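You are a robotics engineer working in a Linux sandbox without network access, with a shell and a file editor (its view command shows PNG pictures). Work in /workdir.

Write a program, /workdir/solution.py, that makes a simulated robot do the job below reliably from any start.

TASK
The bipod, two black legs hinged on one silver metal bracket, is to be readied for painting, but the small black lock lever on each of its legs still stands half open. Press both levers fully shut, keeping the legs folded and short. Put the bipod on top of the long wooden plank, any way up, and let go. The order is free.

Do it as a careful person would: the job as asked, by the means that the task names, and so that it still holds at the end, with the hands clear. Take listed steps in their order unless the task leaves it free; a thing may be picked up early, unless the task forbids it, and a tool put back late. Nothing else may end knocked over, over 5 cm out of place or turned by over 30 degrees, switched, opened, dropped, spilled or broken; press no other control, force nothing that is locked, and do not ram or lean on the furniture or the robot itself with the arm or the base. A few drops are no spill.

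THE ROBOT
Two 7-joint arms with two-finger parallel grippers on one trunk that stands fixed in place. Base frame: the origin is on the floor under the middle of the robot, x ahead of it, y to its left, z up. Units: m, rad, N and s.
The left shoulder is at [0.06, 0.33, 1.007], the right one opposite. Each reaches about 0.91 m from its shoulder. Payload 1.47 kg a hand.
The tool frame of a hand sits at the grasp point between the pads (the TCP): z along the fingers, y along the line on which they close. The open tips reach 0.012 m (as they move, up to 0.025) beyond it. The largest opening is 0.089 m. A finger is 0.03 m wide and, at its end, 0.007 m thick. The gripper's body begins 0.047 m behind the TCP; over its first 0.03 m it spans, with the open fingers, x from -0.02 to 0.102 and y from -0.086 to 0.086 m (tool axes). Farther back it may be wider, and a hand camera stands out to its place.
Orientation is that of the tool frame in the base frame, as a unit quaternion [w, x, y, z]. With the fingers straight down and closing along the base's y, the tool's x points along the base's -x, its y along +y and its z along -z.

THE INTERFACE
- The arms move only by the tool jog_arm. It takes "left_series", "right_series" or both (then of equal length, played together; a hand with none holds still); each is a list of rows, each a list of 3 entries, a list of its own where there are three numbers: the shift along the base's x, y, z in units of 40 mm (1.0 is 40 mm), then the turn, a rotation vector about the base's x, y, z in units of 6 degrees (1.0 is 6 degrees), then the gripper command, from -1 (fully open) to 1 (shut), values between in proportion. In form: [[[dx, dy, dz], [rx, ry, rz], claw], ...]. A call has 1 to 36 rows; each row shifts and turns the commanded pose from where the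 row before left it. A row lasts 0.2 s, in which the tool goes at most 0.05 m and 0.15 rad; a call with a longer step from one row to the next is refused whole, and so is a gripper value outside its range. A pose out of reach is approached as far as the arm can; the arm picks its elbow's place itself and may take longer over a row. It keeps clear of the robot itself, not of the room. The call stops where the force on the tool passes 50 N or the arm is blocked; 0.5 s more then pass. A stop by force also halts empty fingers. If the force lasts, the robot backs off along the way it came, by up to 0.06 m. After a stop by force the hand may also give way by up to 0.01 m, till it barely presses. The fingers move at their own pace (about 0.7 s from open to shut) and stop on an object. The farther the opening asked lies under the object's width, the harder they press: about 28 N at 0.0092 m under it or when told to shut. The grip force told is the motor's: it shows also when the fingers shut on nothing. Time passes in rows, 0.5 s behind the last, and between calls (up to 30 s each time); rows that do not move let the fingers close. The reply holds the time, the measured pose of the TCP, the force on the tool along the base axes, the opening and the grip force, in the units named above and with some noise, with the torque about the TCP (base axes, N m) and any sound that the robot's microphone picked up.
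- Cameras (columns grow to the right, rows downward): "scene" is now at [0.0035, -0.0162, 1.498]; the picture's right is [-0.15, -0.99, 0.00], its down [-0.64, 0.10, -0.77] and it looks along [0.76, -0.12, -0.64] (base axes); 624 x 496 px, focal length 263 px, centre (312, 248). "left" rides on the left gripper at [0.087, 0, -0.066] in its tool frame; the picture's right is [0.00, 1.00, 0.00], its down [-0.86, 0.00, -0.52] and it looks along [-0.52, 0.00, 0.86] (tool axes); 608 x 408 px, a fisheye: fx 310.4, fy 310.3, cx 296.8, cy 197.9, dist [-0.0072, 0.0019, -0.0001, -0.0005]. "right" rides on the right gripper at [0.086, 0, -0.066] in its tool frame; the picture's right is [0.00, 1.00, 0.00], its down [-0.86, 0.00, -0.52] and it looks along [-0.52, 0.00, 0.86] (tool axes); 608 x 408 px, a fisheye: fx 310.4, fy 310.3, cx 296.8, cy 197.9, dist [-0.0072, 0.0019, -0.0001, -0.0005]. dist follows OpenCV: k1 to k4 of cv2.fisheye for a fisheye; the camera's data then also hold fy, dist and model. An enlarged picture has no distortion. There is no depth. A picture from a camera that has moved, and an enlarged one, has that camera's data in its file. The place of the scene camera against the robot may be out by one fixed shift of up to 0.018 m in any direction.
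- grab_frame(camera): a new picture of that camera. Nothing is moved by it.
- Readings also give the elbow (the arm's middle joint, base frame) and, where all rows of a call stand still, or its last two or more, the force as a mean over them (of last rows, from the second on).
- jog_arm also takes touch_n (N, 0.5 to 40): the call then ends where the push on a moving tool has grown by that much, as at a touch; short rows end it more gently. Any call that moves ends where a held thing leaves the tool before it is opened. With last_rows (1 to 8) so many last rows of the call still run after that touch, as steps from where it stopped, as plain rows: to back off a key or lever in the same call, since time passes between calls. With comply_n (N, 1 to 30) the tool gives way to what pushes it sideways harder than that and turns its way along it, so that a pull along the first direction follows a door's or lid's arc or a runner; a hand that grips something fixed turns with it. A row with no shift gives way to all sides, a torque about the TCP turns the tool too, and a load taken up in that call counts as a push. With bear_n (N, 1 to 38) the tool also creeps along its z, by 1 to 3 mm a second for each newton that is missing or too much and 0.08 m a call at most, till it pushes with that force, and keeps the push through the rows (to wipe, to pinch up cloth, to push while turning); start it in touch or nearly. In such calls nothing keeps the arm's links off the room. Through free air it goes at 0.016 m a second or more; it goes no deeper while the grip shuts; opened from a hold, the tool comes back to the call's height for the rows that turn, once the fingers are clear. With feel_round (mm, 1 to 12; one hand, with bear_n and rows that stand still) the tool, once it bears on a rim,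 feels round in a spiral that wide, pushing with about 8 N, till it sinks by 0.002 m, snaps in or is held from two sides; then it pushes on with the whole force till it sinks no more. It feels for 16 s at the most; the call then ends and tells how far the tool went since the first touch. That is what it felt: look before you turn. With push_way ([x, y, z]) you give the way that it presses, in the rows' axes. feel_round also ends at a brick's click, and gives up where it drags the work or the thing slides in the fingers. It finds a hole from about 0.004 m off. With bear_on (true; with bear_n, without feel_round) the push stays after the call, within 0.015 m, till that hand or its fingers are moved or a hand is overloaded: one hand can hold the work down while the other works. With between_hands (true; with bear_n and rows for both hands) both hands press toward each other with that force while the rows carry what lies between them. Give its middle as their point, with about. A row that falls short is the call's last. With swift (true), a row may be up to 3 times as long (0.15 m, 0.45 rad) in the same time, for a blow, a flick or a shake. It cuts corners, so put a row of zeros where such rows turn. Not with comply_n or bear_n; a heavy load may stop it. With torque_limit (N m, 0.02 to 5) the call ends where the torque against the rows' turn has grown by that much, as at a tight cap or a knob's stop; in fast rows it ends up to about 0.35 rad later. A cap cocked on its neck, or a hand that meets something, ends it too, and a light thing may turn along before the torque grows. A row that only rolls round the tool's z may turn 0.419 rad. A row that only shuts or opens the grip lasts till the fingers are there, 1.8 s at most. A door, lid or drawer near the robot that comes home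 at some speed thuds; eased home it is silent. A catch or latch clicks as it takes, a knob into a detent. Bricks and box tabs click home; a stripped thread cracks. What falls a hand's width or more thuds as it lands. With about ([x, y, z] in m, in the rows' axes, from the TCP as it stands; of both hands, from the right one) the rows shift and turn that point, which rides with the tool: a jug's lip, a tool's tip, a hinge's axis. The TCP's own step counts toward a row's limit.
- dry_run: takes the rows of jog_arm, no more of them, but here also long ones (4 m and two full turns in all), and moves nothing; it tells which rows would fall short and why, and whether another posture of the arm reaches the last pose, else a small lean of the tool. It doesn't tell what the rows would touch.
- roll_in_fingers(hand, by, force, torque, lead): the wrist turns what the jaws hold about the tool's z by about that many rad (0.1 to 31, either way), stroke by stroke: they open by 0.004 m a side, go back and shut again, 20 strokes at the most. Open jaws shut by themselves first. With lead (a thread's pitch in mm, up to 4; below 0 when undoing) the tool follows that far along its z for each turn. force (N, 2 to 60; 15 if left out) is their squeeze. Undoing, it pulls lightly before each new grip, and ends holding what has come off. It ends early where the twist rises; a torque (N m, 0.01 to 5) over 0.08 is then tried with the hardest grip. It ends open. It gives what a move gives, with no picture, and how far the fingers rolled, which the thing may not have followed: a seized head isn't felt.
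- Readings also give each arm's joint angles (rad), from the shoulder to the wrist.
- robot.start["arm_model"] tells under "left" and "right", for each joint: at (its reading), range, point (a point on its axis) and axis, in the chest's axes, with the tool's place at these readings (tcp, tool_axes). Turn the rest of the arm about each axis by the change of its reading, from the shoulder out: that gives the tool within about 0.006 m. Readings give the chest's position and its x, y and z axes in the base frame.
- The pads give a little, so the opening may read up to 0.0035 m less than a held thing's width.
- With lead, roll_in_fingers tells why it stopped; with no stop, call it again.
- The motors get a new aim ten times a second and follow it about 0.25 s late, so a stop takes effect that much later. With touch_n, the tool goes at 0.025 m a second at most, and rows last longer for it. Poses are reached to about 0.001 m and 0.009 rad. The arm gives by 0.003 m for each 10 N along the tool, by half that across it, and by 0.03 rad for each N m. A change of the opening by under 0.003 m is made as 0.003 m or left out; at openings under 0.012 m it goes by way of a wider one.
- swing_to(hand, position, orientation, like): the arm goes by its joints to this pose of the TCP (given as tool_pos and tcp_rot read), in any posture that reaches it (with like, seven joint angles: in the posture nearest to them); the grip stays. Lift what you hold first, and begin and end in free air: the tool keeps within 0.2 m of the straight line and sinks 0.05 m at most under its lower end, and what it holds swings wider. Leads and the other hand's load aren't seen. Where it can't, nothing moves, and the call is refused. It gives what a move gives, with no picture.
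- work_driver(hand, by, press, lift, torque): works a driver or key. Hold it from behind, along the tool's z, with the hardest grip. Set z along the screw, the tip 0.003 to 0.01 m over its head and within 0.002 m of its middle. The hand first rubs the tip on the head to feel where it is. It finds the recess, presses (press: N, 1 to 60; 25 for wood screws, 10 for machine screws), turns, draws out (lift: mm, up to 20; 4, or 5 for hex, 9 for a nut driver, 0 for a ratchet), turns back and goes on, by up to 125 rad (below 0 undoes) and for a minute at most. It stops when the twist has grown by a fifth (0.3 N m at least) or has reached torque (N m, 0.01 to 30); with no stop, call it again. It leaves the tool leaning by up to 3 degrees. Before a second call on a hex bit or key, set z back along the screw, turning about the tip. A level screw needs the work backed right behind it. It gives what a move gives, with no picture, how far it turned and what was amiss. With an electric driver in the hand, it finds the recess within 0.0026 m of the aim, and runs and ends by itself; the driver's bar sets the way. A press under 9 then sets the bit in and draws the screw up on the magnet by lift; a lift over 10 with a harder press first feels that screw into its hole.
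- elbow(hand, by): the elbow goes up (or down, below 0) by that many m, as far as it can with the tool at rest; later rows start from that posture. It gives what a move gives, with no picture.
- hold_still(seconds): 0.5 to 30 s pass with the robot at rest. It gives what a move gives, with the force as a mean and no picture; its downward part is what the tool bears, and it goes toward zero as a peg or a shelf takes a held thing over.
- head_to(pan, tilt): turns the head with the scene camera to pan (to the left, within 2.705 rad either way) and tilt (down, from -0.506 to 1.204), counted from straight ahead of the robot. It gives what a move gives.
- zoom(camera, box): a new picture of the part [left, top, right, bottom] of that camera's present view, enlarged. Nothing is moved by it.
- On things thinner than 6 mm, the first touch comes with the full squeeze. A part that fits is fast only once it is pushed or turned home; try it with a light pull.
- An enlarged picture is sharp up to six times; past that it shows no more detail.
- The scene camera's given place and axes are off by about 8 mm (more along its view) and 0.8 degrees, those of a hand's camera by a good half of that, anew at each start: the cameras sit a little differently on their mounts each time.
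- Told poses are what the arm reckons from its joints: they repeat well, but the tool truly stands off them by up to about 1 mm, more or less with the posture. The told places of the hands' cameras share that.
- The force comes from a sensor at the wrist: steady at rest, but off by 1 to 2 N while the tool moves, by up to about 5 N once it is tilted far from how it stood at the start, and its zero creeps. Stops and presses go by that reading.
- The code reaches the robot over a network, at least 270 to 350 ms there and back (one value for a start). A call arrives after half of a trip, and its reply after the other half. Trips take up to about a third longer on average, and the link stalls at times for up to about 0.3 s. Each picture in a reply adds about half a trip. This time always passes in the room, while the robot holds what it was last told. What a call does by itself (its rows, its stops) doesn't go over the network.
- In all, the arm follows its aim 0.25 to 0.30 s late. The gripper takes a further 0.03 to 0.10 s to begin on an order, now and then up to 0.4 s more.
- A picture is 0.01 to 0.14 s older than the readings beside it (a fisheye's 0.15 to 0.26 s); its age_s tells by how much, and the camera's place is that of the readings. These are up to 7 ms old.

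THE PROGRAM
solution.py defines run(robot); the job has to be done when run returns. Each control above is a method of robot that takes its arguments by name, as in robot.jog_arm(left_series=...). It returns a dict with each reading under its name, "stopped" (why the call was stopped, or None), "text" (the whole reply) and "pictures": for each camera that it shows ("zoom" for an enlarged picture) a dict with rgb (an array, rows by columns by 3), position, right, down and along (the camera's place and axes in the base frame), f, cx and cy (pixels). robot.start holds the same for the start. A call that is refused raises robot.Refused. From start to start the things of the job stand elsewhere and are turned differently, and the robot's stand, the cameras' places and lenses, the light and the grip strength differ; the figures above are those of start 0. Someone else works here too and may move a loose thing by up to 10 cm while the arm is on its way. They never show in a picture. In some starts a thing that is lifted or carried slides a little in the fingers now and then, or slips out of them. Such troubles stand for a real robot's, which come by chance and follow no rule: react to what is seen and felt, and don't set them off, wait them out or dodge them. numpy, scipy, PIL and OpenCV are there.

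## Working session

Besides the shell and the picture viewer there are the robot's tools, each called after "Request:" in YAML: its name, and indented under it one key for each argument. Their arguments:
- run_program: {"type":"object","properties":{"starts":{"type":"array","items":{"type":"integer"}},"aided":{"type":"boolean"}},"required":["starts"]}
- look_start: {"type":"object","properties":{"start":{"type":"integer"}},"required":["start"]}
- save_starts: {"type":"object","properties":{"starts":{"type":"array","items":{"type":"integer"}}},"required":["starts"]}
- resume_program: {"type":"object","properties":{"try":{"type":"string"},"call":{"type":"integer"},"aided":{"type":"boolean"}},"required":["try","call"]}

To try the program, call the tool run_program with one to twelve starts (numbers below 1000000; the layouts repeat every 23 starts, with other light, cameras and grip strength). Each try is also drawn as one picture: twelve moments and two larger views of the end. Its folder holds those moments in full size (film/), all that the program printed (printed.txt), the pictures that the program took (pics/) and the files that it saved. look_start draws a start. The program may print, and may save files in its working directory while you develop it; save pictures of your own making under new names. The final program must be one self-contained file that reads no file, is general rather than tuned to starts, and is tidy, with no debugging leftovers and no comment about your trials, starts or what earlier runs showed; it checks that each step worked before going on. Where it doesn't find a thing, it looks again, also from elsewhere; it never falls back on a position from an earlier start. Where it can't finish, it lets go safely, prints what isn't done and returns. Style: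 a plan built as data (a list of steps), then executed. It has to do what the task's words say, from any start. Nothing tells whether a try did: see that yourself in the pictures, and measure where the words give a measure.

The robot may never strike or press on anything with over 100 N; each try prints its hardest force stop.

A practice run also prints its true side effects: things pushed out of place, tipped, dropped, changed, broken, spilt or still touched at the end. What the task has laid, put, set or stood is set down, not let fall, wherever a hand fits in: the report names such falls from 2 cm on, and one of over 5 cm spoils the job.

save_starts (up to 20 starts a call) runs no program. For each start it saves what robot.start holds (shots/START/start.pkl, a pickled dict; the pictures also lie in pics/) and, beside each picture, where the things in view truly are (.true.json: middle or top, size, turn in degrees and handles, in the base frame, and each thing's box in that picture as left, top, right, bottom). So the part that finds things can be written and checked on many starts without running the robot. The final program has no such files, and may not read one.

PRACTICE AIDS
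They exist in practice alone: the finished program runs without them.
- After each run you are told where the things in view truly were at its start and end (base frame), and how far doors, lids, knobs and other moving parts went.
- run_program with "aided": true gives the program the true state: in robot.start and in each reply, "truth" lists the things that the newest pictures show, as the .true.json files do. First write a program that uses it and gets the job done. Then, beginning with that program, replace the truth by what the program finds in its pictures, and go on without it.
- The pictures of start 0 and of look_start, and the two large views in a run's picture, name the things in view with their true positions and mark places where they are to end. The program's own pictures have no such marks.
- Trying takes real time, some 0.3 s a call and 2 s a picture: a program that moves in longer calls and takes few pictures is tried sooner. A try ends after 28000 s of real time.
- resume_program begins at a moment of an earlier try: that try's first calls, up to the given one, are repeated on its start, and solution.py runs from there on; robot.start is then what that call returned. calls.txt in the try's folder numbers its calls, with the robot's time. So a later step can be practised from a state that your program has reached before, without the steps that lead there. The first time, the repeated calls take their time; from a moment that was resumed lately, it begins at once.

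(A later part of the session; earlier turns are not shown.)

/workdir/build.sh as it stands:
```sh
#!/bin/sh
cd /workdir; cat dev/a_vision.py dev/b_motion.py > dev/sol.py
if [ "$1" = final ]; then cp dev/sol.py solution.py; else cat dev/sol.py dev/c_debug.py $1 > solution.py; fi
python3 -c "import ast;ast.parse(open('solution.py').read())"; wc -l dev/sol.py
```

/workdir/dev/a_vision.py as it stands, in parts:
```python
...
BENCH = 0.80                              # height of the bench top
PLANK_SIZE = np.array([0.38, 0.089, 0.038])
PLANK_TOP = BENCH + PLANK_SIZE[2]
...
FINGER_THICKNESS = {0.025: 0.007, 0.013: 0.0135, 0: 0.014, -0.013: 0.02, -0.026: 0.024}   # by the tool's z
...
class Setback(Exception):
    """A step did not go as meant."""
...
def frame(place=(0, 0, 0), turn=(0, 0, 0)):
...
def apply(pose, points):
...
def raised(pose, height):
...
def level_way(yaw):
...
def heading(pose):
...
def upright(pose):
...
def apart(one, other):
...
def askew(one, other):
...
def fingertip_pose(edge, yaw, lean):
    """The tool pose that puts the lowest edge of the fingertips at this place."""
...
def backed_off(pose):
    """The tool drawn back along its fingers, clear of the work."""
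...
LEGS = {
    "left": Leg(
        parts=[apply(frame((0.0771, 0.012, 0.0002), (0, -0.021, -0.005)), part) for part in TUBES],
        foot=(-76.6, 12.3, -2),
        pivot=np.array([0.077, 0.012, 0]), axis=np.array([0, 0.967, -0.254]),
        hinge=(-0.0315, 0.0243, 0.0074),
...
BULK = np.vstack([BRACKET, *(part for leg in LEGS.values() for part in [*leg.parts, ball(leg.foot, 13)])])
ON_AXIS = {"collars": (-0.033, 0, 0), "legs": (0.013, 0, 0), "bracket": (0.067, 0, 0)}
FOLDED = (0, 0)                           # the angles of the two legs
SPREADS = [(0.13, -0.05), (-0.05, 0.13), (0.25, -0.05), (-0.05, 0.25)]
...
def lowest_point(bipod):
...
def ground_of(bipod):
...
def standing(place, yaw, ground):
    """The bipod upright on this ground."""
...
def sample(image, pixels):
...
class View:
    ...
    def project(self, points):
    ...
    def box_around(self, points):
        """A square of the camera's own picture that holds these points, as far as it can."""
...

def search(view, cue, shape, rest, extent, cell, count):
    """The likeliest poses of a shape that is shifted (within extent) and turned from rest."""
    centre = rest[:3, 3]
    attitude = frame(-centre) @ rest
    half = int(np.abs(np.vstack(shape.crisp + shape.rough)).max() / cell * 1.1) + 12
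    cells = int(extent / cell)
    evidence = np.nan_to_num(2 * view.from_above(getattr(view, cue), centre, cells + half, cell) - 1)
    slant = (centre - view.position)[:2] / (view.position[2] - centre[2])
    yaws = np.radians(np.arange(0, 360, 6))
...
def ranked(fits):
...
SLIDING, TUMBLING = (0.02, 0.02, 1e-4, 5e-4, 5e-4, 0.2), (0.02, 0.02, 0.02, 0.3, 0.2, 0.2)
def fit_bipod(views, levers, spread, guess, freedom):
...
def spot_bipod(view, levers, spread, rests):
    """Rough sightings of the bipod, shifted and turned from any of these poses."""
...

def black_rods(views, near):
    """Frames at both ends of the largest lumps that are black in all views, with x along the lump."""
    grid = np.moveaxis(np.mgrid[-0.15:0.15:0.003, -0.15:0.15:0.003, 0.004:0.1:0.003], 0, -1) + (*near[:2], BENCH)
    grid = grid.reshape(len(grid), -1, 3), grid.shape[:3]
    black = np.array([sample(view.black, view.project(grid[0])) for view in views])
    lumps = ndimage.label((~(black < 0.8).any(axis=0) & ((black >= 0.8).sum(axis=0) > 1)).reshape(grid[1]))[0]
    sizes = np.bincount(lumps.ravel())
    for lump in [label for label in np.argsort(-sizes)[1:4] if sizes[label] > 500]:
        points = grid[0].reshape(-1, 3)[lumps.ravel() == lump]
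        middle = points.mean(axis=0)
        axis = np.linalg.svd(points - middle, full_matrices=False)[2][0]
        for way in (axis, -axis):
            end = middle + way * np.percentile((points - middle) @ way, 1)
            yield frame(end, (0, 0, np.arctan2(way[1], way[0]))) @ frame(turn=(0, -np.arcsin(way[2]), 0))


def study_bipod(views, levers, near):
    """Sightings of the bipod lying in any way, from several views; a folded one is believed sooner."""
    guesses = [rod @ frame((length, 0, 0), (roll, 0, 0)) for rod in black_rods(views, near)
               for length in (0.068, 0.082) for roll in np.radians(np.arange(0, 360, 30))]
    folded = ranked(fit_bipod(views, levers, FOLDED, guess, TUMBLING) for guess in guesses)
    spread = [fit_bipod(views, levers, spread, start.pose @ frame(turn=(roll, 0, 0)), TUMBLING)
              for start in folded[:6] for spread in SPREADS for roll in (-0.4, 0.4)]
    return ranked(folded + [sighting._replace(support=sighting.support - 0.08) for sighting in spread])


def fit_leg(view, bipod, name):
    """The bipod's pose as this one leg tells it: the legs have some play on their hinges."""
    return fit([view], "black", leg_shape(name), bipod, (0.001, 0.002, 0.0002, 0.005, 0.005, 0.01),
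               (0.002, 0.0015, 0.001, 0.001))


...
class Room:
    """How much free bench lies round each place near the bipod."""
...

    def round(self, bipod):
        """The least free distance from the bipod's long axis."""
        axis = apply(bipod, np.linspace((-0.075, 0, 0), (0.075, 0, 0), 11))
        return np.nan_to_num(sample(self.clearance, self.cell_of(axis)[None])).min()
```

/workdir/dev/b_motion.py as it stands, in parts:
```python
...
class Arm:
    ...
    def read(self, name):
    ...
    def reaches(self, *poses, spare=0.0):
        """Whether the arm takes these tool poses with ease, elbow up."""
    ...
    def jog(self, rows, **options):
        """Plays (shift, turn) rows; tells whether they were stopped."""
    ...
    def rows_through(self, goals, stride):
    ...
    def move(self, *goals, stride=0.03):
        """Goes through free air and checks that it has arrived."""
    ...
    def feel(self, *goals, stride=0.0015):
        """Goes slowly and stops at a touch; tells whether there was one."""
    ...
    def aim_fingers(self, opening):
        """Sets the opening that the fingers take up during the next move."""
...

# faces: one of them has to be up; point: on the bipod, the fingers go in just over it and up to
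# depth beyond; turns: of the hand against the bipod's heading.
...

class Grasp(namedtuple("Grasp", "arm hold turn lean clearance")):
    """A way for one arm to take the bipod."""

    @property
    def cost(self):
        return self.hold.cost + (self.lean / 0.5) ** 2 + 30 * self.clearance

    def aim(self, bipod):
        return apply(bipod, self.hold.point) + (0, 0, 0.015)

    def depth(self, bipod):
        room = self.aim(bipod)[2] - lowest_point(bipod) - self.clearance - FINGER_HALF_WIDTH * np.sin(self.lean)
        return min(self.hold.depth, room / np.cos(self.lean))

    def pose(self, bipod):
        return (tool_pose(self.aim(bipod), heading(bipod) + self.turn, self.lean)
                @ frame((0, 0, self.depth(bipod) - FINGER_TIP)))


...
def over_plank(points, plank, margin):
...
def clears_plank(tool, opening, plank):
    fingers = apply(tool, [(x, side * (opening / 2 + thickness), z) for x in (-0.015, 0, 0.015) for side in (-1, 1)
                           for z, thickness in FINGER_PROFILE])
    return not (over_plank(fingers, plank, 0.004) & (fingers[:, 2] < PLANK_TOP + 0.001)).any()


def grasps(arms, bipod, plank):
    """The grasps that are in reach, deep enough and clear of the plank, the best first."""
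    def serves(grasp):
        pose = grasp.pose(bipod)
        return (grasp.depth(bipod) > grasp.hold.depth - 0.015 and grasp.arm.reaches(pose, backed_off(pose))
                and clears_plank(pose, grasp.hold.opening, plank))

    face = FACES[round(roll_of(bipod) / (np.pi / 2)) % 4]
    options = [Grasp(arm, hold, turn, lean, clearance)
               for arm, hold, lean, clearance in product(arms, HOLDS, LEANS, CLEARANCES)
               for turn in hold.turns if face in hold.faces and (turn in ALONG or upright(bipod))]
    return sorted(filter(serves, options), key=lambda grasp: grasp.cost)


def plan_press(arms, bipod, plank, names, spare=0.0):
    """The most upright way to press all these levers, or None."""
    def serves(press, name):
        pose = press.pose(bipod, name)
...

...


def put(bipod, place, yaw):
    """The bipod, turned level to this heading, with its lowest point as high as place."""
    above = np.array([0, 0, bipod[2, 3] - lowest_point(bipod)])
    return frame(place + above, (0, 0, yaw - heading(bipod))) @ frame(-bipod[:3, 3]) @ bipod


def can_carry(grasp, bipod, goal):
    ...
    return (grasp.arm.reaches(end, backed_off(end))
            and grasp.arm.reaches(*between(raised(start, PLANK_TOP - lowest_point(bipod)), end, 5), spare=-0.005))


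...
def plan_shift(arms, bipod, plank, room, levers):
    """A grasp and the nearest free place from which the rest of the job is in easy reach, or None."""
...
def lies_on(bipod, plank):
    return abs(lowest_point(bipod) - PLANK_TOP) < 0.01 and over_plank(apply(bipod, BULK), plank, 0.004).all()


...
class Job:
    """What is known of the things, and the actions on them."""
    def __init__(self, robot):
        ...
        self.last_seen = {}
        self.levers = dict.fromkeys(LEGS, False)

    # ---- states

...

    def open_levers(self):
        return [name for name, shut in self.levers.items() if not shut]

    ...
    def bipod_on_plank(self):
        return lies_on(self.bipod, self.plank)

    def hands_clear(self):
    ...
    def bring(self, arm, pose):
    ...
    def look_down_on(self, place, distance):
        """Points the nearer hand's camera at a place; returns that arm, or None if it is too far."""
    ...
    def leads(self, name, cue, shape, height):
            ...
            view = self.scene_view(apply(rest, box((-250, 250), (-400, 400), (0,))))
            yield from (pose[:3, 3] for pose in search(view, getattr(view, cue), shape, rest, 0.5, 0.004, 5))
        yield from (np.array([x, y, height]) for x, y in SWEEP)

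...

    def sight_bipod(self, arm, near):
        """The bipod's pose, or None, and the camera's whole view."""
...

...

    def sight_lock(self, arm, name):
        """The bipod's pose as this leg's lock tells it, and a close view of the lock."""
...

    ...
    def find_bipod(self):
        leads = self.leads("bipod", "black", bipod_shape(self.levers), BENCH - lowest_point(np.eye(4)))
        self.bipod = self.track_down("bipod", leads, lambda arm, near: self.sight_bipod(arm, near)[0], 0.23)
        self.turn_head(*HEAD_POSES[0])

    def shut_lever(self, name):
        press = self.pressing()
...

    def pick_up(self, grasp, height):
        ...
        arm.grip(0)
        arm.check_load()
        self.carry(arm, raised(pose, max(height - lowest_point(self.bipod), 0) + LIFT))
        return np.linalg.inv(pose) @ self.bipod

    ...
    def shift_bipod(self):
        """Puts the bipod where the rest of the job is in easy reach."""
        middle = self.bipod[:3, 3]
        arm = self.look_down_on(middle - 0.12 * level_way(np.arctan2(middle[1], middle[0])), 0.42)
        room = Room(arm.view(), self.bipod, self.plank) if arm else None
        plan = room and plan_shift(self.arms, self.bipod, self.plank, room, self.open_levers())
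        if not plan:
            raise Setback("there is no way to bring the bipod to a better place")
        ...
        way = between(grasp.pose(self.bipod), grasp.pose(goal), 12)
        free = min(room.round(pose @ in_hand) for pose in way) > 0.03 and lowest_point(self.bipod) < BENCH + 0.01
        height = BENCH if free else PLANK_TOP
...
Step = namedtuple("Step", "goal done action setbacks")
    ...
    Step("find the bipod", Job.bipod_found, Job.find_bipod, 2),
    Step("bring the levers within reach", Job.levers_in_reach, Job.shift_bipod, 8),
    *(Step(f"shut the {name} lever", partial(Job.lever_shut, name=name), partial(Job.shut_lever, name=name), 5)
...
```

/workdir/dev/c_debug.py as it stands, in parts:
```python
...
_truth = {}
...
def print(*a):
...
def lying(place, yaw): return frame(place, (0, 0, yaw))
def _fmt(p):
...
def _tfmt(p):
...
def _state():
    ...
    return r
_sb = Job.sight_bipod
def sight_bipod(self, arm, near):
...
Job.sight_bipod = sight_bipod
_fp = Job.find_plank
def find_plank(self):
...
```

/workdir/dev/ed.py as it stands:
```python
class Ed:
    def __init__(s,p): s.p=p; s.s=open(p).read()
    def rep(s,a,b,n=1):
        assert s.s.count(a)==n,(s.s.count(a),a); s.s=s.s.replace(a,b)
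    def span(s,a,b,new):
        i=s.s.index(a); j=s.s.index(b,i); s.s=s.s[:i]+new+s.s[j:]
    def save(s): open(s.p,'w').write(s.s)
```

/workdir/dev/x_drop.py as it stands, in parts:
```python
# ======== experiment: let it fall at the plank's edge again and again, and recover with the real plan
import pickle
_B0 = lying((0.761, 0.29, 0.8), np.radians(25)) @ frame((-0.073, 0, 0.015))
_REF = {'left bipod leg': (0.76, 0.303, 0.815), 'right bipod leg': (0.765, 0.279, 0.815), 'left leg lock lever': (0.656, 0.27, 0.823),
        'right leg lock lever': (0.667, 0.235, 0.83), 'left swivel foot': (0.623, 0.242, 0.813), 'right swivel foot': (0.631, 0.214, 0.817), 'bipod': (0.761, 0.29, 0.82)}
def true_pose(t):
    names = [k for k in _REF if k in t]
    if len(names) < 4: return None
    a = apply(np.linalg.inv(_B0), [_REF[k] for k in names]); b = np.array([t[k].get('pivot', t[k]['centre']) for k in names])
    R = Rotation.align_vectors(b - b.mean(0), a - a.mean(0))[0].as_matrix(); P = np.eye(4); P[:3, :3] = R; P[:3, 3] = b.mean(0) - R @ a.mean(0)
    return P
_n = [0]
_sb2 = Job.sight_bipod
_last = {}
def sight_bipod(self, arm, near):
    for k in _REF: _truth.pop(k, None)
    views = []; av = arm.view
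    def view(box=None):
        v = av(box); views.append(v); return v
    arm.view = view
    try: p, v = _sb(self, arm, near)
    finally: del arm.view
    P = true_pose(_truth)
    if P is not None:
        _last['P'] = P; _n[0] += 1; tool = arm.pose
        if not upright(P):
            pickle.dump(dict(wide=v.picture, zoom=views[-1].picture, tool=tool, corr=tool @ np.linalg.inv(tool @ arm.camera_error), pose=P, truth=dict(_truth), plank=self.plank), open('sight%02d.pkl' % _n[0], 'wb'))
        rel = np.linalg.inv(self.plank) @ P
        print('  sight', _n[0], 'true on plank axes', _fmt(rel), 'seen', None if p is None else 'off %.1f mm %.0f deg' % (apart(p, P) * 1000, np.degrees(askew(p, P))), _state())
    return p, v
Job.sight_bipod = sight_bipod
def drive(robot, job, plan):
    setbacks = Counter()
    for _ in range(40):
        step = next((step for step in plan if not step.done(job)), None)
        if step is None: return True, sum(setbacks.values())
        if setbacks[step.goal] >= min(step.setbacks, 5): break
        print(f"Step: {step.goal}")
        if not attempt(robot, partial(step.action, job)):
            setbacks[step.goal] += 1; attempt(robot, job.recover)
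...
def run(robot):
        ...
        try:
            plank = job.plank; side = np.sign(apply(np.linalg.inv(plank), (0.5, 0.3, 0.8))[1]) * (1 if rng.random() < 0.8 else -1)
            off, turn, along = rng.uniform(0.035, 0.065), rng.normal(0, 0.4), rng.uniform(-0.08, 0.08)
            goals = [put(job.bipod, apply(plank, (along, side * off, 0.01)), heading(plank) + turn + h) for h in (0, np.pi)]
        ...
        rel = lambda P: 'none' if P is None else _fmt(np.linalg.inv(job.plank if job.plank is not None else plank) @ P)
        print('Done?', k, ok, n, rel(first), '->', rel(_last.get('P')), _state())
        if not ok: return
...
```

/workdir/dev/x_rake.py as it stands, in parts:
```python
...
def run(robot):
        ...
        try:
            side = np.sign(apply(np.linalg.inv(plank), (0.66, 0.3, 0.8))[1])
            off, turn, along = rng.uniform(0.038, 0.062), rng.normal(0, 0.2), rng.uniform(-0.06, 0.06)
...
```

View /tmp/m.png

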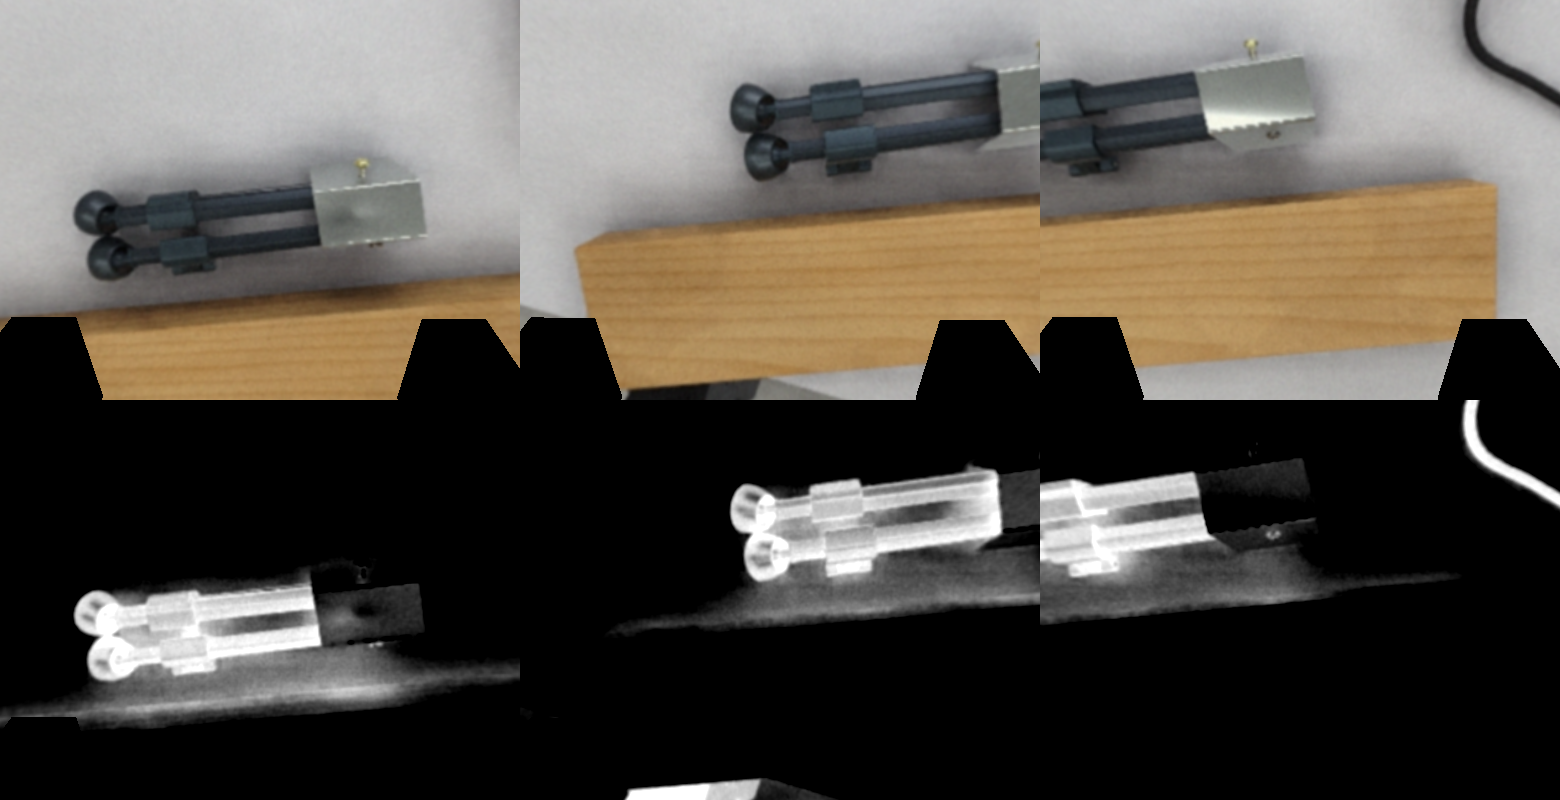

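```bash
cd /workdir && python3 - <<'E'
import sys; sys.path.insert(0,'dev')
from ed import Ed
e=Ed('dev/a_vision.py')
e.span('def black_rods(','def fit_leg(','''def black_rods(views, near):
    """Frames at both ends of the largest lumps that are black in all views, with x along the lump."""
    grid = np.moveaxis(np.mgrid[-0.15:0.15:0.003, -0.15:0.15:0.003, 0.004:0.1:0.003], 0, -1) + (*near[:2], BENCH)
    black = np.array([[sample(view.black, view.project(layer)) for layer in grid] for view in views])
    lumps = ndimage.label(~(black < 0.7).any(axis=0) & ((black >= 0.7).sum(axis=0) > 1))[0]
    sizes = np.bincount(lumps.ravel())
    for points in [grid[lumps == lump] for lump in np.argsort(-sizes)[1:4] if sizes[lump] > 800]:
        middle = points.mean(axis=0)
        axis = np.linalg.svd(points - middle, full_matrices=False)[2][0]
        for way in (axis, -axis):
            end = middle + way * np.percentile((points - middle) @ way, 1)
            yield frame(end, (0, 0, np.arctan2(way[1], way[0]))) @ frame(turn=(0, -np.arcsin(way[2]), 0))


def study_bipod(views, levers, near):
    """Sightings of the bipod lying in any way, from several views; a folded one is believed sooner."""
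    guesses = [rod @ frame((0.083, 0, depth), (roll, 0, 0)) for rod in black_rods(views, near)
               for depth in (-0.003, -0.013) for roll in np.radians(np.arange(0, 360, 30))]
    folded = ranked(fit_bipod(views, levers, FOLDED, guess, TUMBLING) for guess in guesses)
    unfolded = [fit_bipod(views, levers, spread, start.pose @ frame(turn=(roll, 0, 0)), TUMBLING)
                for start in folded[:6] for spread in SPREADS for roll in (-0.4, 0.4)]
    return ranked(folded + [sighting._replace(support=sighting.support - 0.08) for sighting in unfolded])


''')
e.rep('''    def round(self, bipod):
        """The least free distance from the bipod's long axis."""
        axis = apply(bipod, np.linspace((-0.075, 0, 0), (0.075, 0, 0), 11))
''','''    def round(self, bipod, half_length=0.075):
        """The least free distance from the bipod's long axis."""
        axis = apply(bipod, np.linspace(-half_length, half_length, 11)[:, None] * (1, 0, 0))
''')
e.save()

e=Ed('dev/b_motion.py')
e.span('# faces: one of them','class Grasp(','''# point: on the bipod, the fingers go in just over it and up to depth beyond; turns: of the hand
# against the bipod's heading.
Hold = namedtuple("Hold", "point depth turns opening cost")
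ALONG, ACROSS = (0, np.pi), (-np.pi / 2, np.pi / 2)
HOLDS = [
    Hold(ON_AXIS["legs"], 0.032, ALONG, 0.056, 0.0),
    Hold((0.067, 0.02, -0.002), 0, ACROSS[:1], 0.07, 1.5),    # a wing of the bracket, edge to edge
    Hold((0.067, -0.02, -0.002), 0, ACROSS[1:], 0.07, 1.5),
    Hold(ON_AXIS["bracket"], 0.032, ALONG, 0.076, 2.0),
    Hold(ON_AXIS["collars"], 0.032, ALONG, 0.076, 3.0),
]
LEANS = np.radians([0, 15, 25, 35, 45])
CLEARANCES = (0.004, PLANK_SIZE[2] + 0.002)  # of the fingertips, over the bipod's ground
LIFT = 0.01                               # between the carried bipod and what it passes over


''')
e.rep('self.aim(bipod)[2] - lowest_point(bipod) -','self.aim(bipod)[2] - ground_of(bipod) -')
e.rep('for z, thickness in FINGER_PROFILE])','for z, thickness in FINGER_THICKNESS.items()])')
e.span('def grasps(','def plan_press(','''def off_plank(place, plank):
    """The level way that leads from the plank to this place."""
    spine = (PLANK_SIZE[0] - PLANK_SIZE[1]) / 2
    x, y, _ = apply(np.linalg.inv(plank), place)
    return level_way(heading(plank) + np.arctan2(y, x - np.clip(x, -spine, spine)))


def grasps(arms, bipod, plank):
    """The grasps that are in reach, deep enough and clear of the plank, the best first."""
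    def serves(grasp):
        pose = grasp.pose(bipod)
        return (grasp.depth(bipod) >= grasp.hold.depth / 2 and grasp.arm.reaches(pose, backed_off(pose))
                and clears_plank(pose, grasp.hold.opening, plank))

    options = [Grasp(arm, hold, turn, lean, clearance)
               for arm, hold, lean, clearance in product(arms, HOLDS, LEANS, CLEARANCES)
               for turn in hold.turns if turn in ALONG or upright(bipod)]
    return sorted(filter(serves, options), key=lambda grasp: grasp.cost)


Stroke = namedtuple("Stroke", "arm start way bearing")


def plan_stroke(arms, bipod, plank):
    """A stroke of the closed fingertips that takes the bipod away from the plank, or None.

    It pushes the end that stands out over the plank's top; failing that, it bears on the legs and drags them.
    """
    away = off_plank(bipod[:3, 3], plank)
    points = apply(bipod, BULK)
    collars = points[np.abs(BULK[:, 0] - ON_AXIS["collars"][0]) < 0.015]
    end = "collars" if collars[:, 2].max() > PLANK_TOP + 0.008 else "bracket"
    bearing = end == "bracket" and points[:, 2].max() < PLANK_TOP + 0.012
    if bearing:
        edge, way = apply(bipod, ON_AXIS["legs"]), 0.035 * away
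    else:
        edge, way = np.array([*apply(bipod, ON_AXIS[end])[:2], PLANK_TOP + 0.002]) - 0.045 * away, 0.075 * away
    for lean, arm, turn in product(LEANS, arms, ALONG + ACROSS):
        start = fingertip_pose(edge, heading(bipod) + turn, lean)
        if arm.reaches(start, backed_off(start), frame(way) @ start) and clears_plank(start, 0, plank):
            return Stroke(arm, start, way, bearing)
    return None


''')
e.rep('''    """The bipod, turned level to this heading, with its lowest point as high as place."""
    above = np.array([0, 0, bipod[2, 3] - lowest_point(bipod)])''','''    """The bipod, turned level to this heading and resting on a ground as high as place."""
    above = np.array([0, 0, bipod[2, 3] - ground_of(bipod)])''')
e.rep('raised(start, PLANK_TOP - lowest_point(bipod))','raised(start, PLANK_TOP - ground_of(bipod))')
e.rep('return abs(lowest_point(bipod) - PLANK_TOP) < 0.01 and over_plank(','return ground_of(bipod) == PLANK_TOP and over_plank(')
e.rep('''        self.levers = dict.fromkeys(LEGS, False)
''','''        self.levers = dict.fromkeys(LEGS, False)
        self.spread = FOLDED
''')
e.rep('''    def open_levers(self):''','''    def bipod_free(self):
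        return self.bipod_on_plank() or bool(grasps(self.arms, self.bipod, self.plank))

    def open_levers(self):''')
e.rep('''        return lies_on(self.bipod, self.plank)
''','''        return lies_on(self.bipod, self.plank) and self.spread == FOLDED
''')
e.rep('search(view, getattr(view, cue), shape, rest','search(view, cue, shape, rest')
e.span('    def sight_bipod(','    def sight_lock(','''    def glance(self, arm, rests):
        """The best sighting of the bipod, shifted and turned from these poses, and the camera's whole view."""
        wide = arm.view()
        rough = spot_bipod(wide, self.levers, self.spread, rests)
        close = arm.view(wide.box_around(apply(rough[0].pose, BULK)))
        return ranked(fit_bipod([close], self.levers, self.spread, guess.pose, SLIDING) for guess in rough)[0], wide

    def sight_bipod(self, arm, near):
        """The bipod's pose, or None. Unless it plainly stands upright, it is looked at from two more sides."""
        self.spread = FOLDED
        best, wide = self.glance(arm, [standing(near, 0, ground) for ground in (BENCH, PLANK_TOP)])
        if best.support > 0.72:
            return best.pose
        if best.support < 0.1:
            return None
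        near = best.pose[:3, 3]
        away = 0.07 * off_plank(near, self.plank)
        lookers = (self.look_down_on(near + away + np.cross(away, (0, 0, side)), 0.27) for side in (1, -1))
        sightings = study_bipod([wide, *(arm.view() for arm in lookers if arm)], self.levers, near)
        if not sightings or sightings[0].support < 0.35:
            return None
        pose, _, self.spread = sightings[0]
        level = upright(pose) and self.spread == FOLDED
        return standing(pose[:3, 3], heading(pose), ground_of(pose)) if level else pose

    def confirm_bipod(self, arm):
        """Checks from close by that the bipod lies as it did; returns the camera's view."""
        best, view = self.glance(arm, [self.bipod])
        if best.support < 0.2:
            raise Setback("the bipod is not to be seen where it was")
        moved = apart(best.pose, self.bipod) > 0.015 or askew(best.pose, self.bipod) > 0.15
        self.bipod, self.last_seen["bipod"] = best.pose, best.pose[:3, 3]
        if moved:
            raise Setback("the bipod no longer lies as it did")
        return view

''')
e.rep('lambda arm, near: self.sight_bipod(arm, near)[0], 0.23)','self.sight_bipod, 0.23)')
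e.rep('''    def shut_lever(self, name):''','''    def survey(self):
        """The free room round the bipod."""
        middle = self.bipod[:3, 3]
        arm = self.look_down_on(middle - 0.12 * level_way(np.arctan2(middle[1], middle[0])), 0.42)
        if arm is None:
            raise Setback("the bipod lies too far away")
        return Room(arm.view(), self.bipod, self.plank)

    def free_bipod(self):
        """Slides the bipod away from the plank, so that the fingers get round it."""
        stroke = plan_stroke(self.arms, self.bipod, self.plank)
        if stroke is None or self.survey().round(frame(0.6 * stroke.way) @ self.bipod, 0) < 0.02:
            raise Setback("there is no way to get at the bipod")
        arm = stroke.arm
        self.bring(arm, backed_off(stroke.start))
        self.confirm_bipod(arm)
        arm.aim_fingers(0)
        arm.move(backed_off(raised(stroke.start, 0.025)))
        arm.feel(raised(stroke.start, 0.025), stride=0.005)
        arm.feel(stroke.start)
        push = {"bear_n": 4, "push_way": [0, 0, -1]} if stroke.bearing else {"touch_n": 8}
        arm.jog(arm.rows_through([frame(stroke.way) @ arm.pose], 0.003), **push)
        arm.move(backed_off(arm.pose))
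        self.plank = self.bipod = None

    def shut_lever(self, name):''')
e.rep('raised(pose, max(height - lowest_point(self.bipod), 0) + LIFT)','raised(pose, max(height - ground_of(self.bipod), 0) + LIFT)')
e.span('        middle = self.bipod[:3, 3]\n        arm = self.look_down_on(middle - 0.12 * level_way(np.arctan2(middle[1], middle[0])), 0.42)\n        room =','        if not plan:','''        room = self.survey()
        plan = plan_shift(self.arms, self.bipod, self.plank, room, self.open_levers())
''')
e.rep('> 0.03 and lowest_point(self.bipod) < BENCH + 0.01','> 0.03 and ground_of(self.bipod) == BENCH')
e.rep('''    Step("bring the levers within reach"''','''    Step("make room for a grip", Job.bipod_free, Job.free_bipod, 4),
    Step("bring the levers within reach"''')
e.save()
e=Ed('dev/c_debug.py')
e.span('_sb = Job.sight_bipod','_fp = Job.find_plank','''_B0 = lying((0.761, 0.29, 0.8), np.radians(25)) @ frame((-0.073, 0, 0.015))
_REF = {'left bipod leg': (0.76, 0.303, 0.815), 'right bipod leg': (0.765, 0.279, 0.815), 'left leg lock lever': (0.656, 0.27, 0.823),
        'right leg lock lever': (0.667, 0.235, 0.83), 'left swivel foot': (0.623, 0.242, 0.813), 'right swivel foot': (0.631, 0.214, 0.817), 'bipod': (0.761, 0.29, 0.82)}
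def true_pose(t):
    names = [k for k in _REF if k in t]
    if len(names) < 4: return None
    a = apply(np.linalg.inv(_B0), [_REF[k] for k in names]); b = np.array([t[k].get('pivot', t[k]['centre']) for k in names])
    R = Rotation.align_vectors(b - b.mean(0), a - a.mean(0))[0].as_matrix(); P = np.eye(4); P[:3, :3] = R; P[:3, 3] = b.mean(0) - R @ a.mean(0)
    return P
_last = {}
def _versus(job, p, what):
    P = true_pose(_truth)
    if P is not None:
        _last['P'] = P
        print('  %s true on plank axes' % what, _fmt(np.linalg.inv(job.plank) @ P), 'seen', None if p is None else 'off %.1f mm %.0f deg' % (apart(p, P) * 1000, np.degrees(askew(p, P))), job.spread, _state())
_gl = Job.glance
def glance(self, arm, rests):
    for k in _REF: _truth.pop(k, None)
    r = _gl(self, arm, rests); _versus(self, r[0].pose, 'glance %.2f' % r[0].support); return r
Job.glance = glance
_sb = Job.sight_bipod
_nst = [0]
_st = study_bipod
def study_bipod(views, levers, near):
    import pickle
    r = _st(views, levers, near); _nst[0] += 1; _last['study'] = r[0].support if r else 0
    pickle.dump(dict(views=[(v.picture, v.position, v.axes) for v in views], levers=levers, near=near, pose=true_pose(_truth), truth=dict(_truth)), open('study%02d.pkl' % _nst[0], 'wb'))
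    return r
def sight_bipod(self, arm, near):
    _last.pop('study', None); p = _sb(self, arm, near)
    if 'study' in _last: _versus(self, p, 'study%02d %.2f' % (_nst[0], _last['study']))
    return p
Job.sight_bipod = sight_bipod
_pst = plan_stroke
def plan_stroke(*a):
    r = _pst(*a); print('  stroke', r and (r.arm.side, _tfmt(r.start), r.way.round(3).tolist(), bool(r.bearing))); return r
''')
e.save()
s=open('dev/x_drop.py').read()
i=s.index('import pickle'); j=s.index('def drive(')
s=s[:i]+s[j:]
s=s.replace('rng.uniform(0.035, 0.065), rng.normal(0, 0.4)','rng.uniform(0.038, 0.062), rng.normal(0, 0.3)').replace('(1 if rng.random() < 0.8 else -1)','1').replace('(0.5, 0.3, 0.8)','(0.66, 0.3, 0.8)').replace('for _ in range(40)','for _ in range(30)').replace('min(step.setbacks, 5)','min(step.setbacks, 4)')
s=s.replace("print('Done?', k, ok, n, rel(first), '->', rel(_last.get('P')), _state())","print('Done?', k, ok, n, rel(first), '->', rel(_last.get('P')), [_truth.get(a + ' bipod leg', {}).get('now') for a in LEGS])")
open('dev/x_drop.py','w').write(s)
E
./build.sh dev/x_drop.py;  OMP_NUM_THREADS=1 OPENBLAS_NUM_THREADS=1 python3 dev/t_study.py runs/015_start69/study0[1259].pkl runs/015_start79/study{01,10,20,23,24}.pkl runs/015_start80/study0[157].pkl runs/015_start73/study06.pkl
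```

```text
1181 dev/sol.py
69/study01 roll  -27 legs  -2.9  11.4 | best 0.62 off 11.8  29 (-0.05, 0.25) | wrong 0.31 | other spread 0.38 | 6.2s
69/study02 roll  -19 legs  -2.9   6.3 | best 0.76 off  5.8  22 (-0.05, 0.13) | wrong 0.31 | other spread 0.52 | 6.3s
69/study05 roll  179 legs  -2.8  -3.0 | best 0.81 off  0.7   4 (0, 0) | wrong 0.57 | other spread 0.50 | 6.0s
69/study09 roll    9 legs  -3.0  -3.0 | best 0.50 off  2.4   5 (0, 0) | wrong 0.41 | other spread 0.35 | 6.4s
79/study01 roll  -72 legs  -3.0  -1.9 | best 0.55 off 10.2  26 (0, 0) | wrong 0.50 | other spread 0.43 | 5.8s
79/study10 roll  -67 legs  -3.0  -3.0 | best 0.47 off 21.5  44 (0, 0) | wrong 0.47 | other spread 0.35 | 5.6s
79/study20 roll  -66 legs  -2.8  -3.0 | best 0.41 off  2.3   6 (0, 0) | wrong 0.36 | other spread 0.36 | 5.7s
79/study23 roll  -66 legs  -2.8  -3.0 | best 0.40 off 32.2 173 (0, 0) | wrong 0.40 | other spread 0.20 | 5.9s
79/study24 roll  -26 legs  -2.8  -3.0 | best 0.45 off  2.4   1 (0, 0) | wrong 0.32 | other spread 0.24 | 5.6s
80/study01 roll   -3 legs  -2.7  -2.1 | best 0.59 off  3.1   6 (0, 0) | wrong 0.44 | other spread 0.37 | 6.4s
80/study05 roll  180 legs  -2.9  -3.0 | best 0.72 off  1.6   4 (0, 0) | wrong 0.57 | other spread 0.48 | 6.1s
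80/study07 roll    8 legs  -3.0  -0.0 | best 0.51 off  3.5   5 (0, 0) | wrong 0.33 | other spread 0.36 | 6.3s
73/study06 roll   70 legs  -2.9   8.5 | best 0.59 off  6.2  21 (-0.05, 0.13) | wrong 0.39 | other spread 0.46 | 6.0s
```

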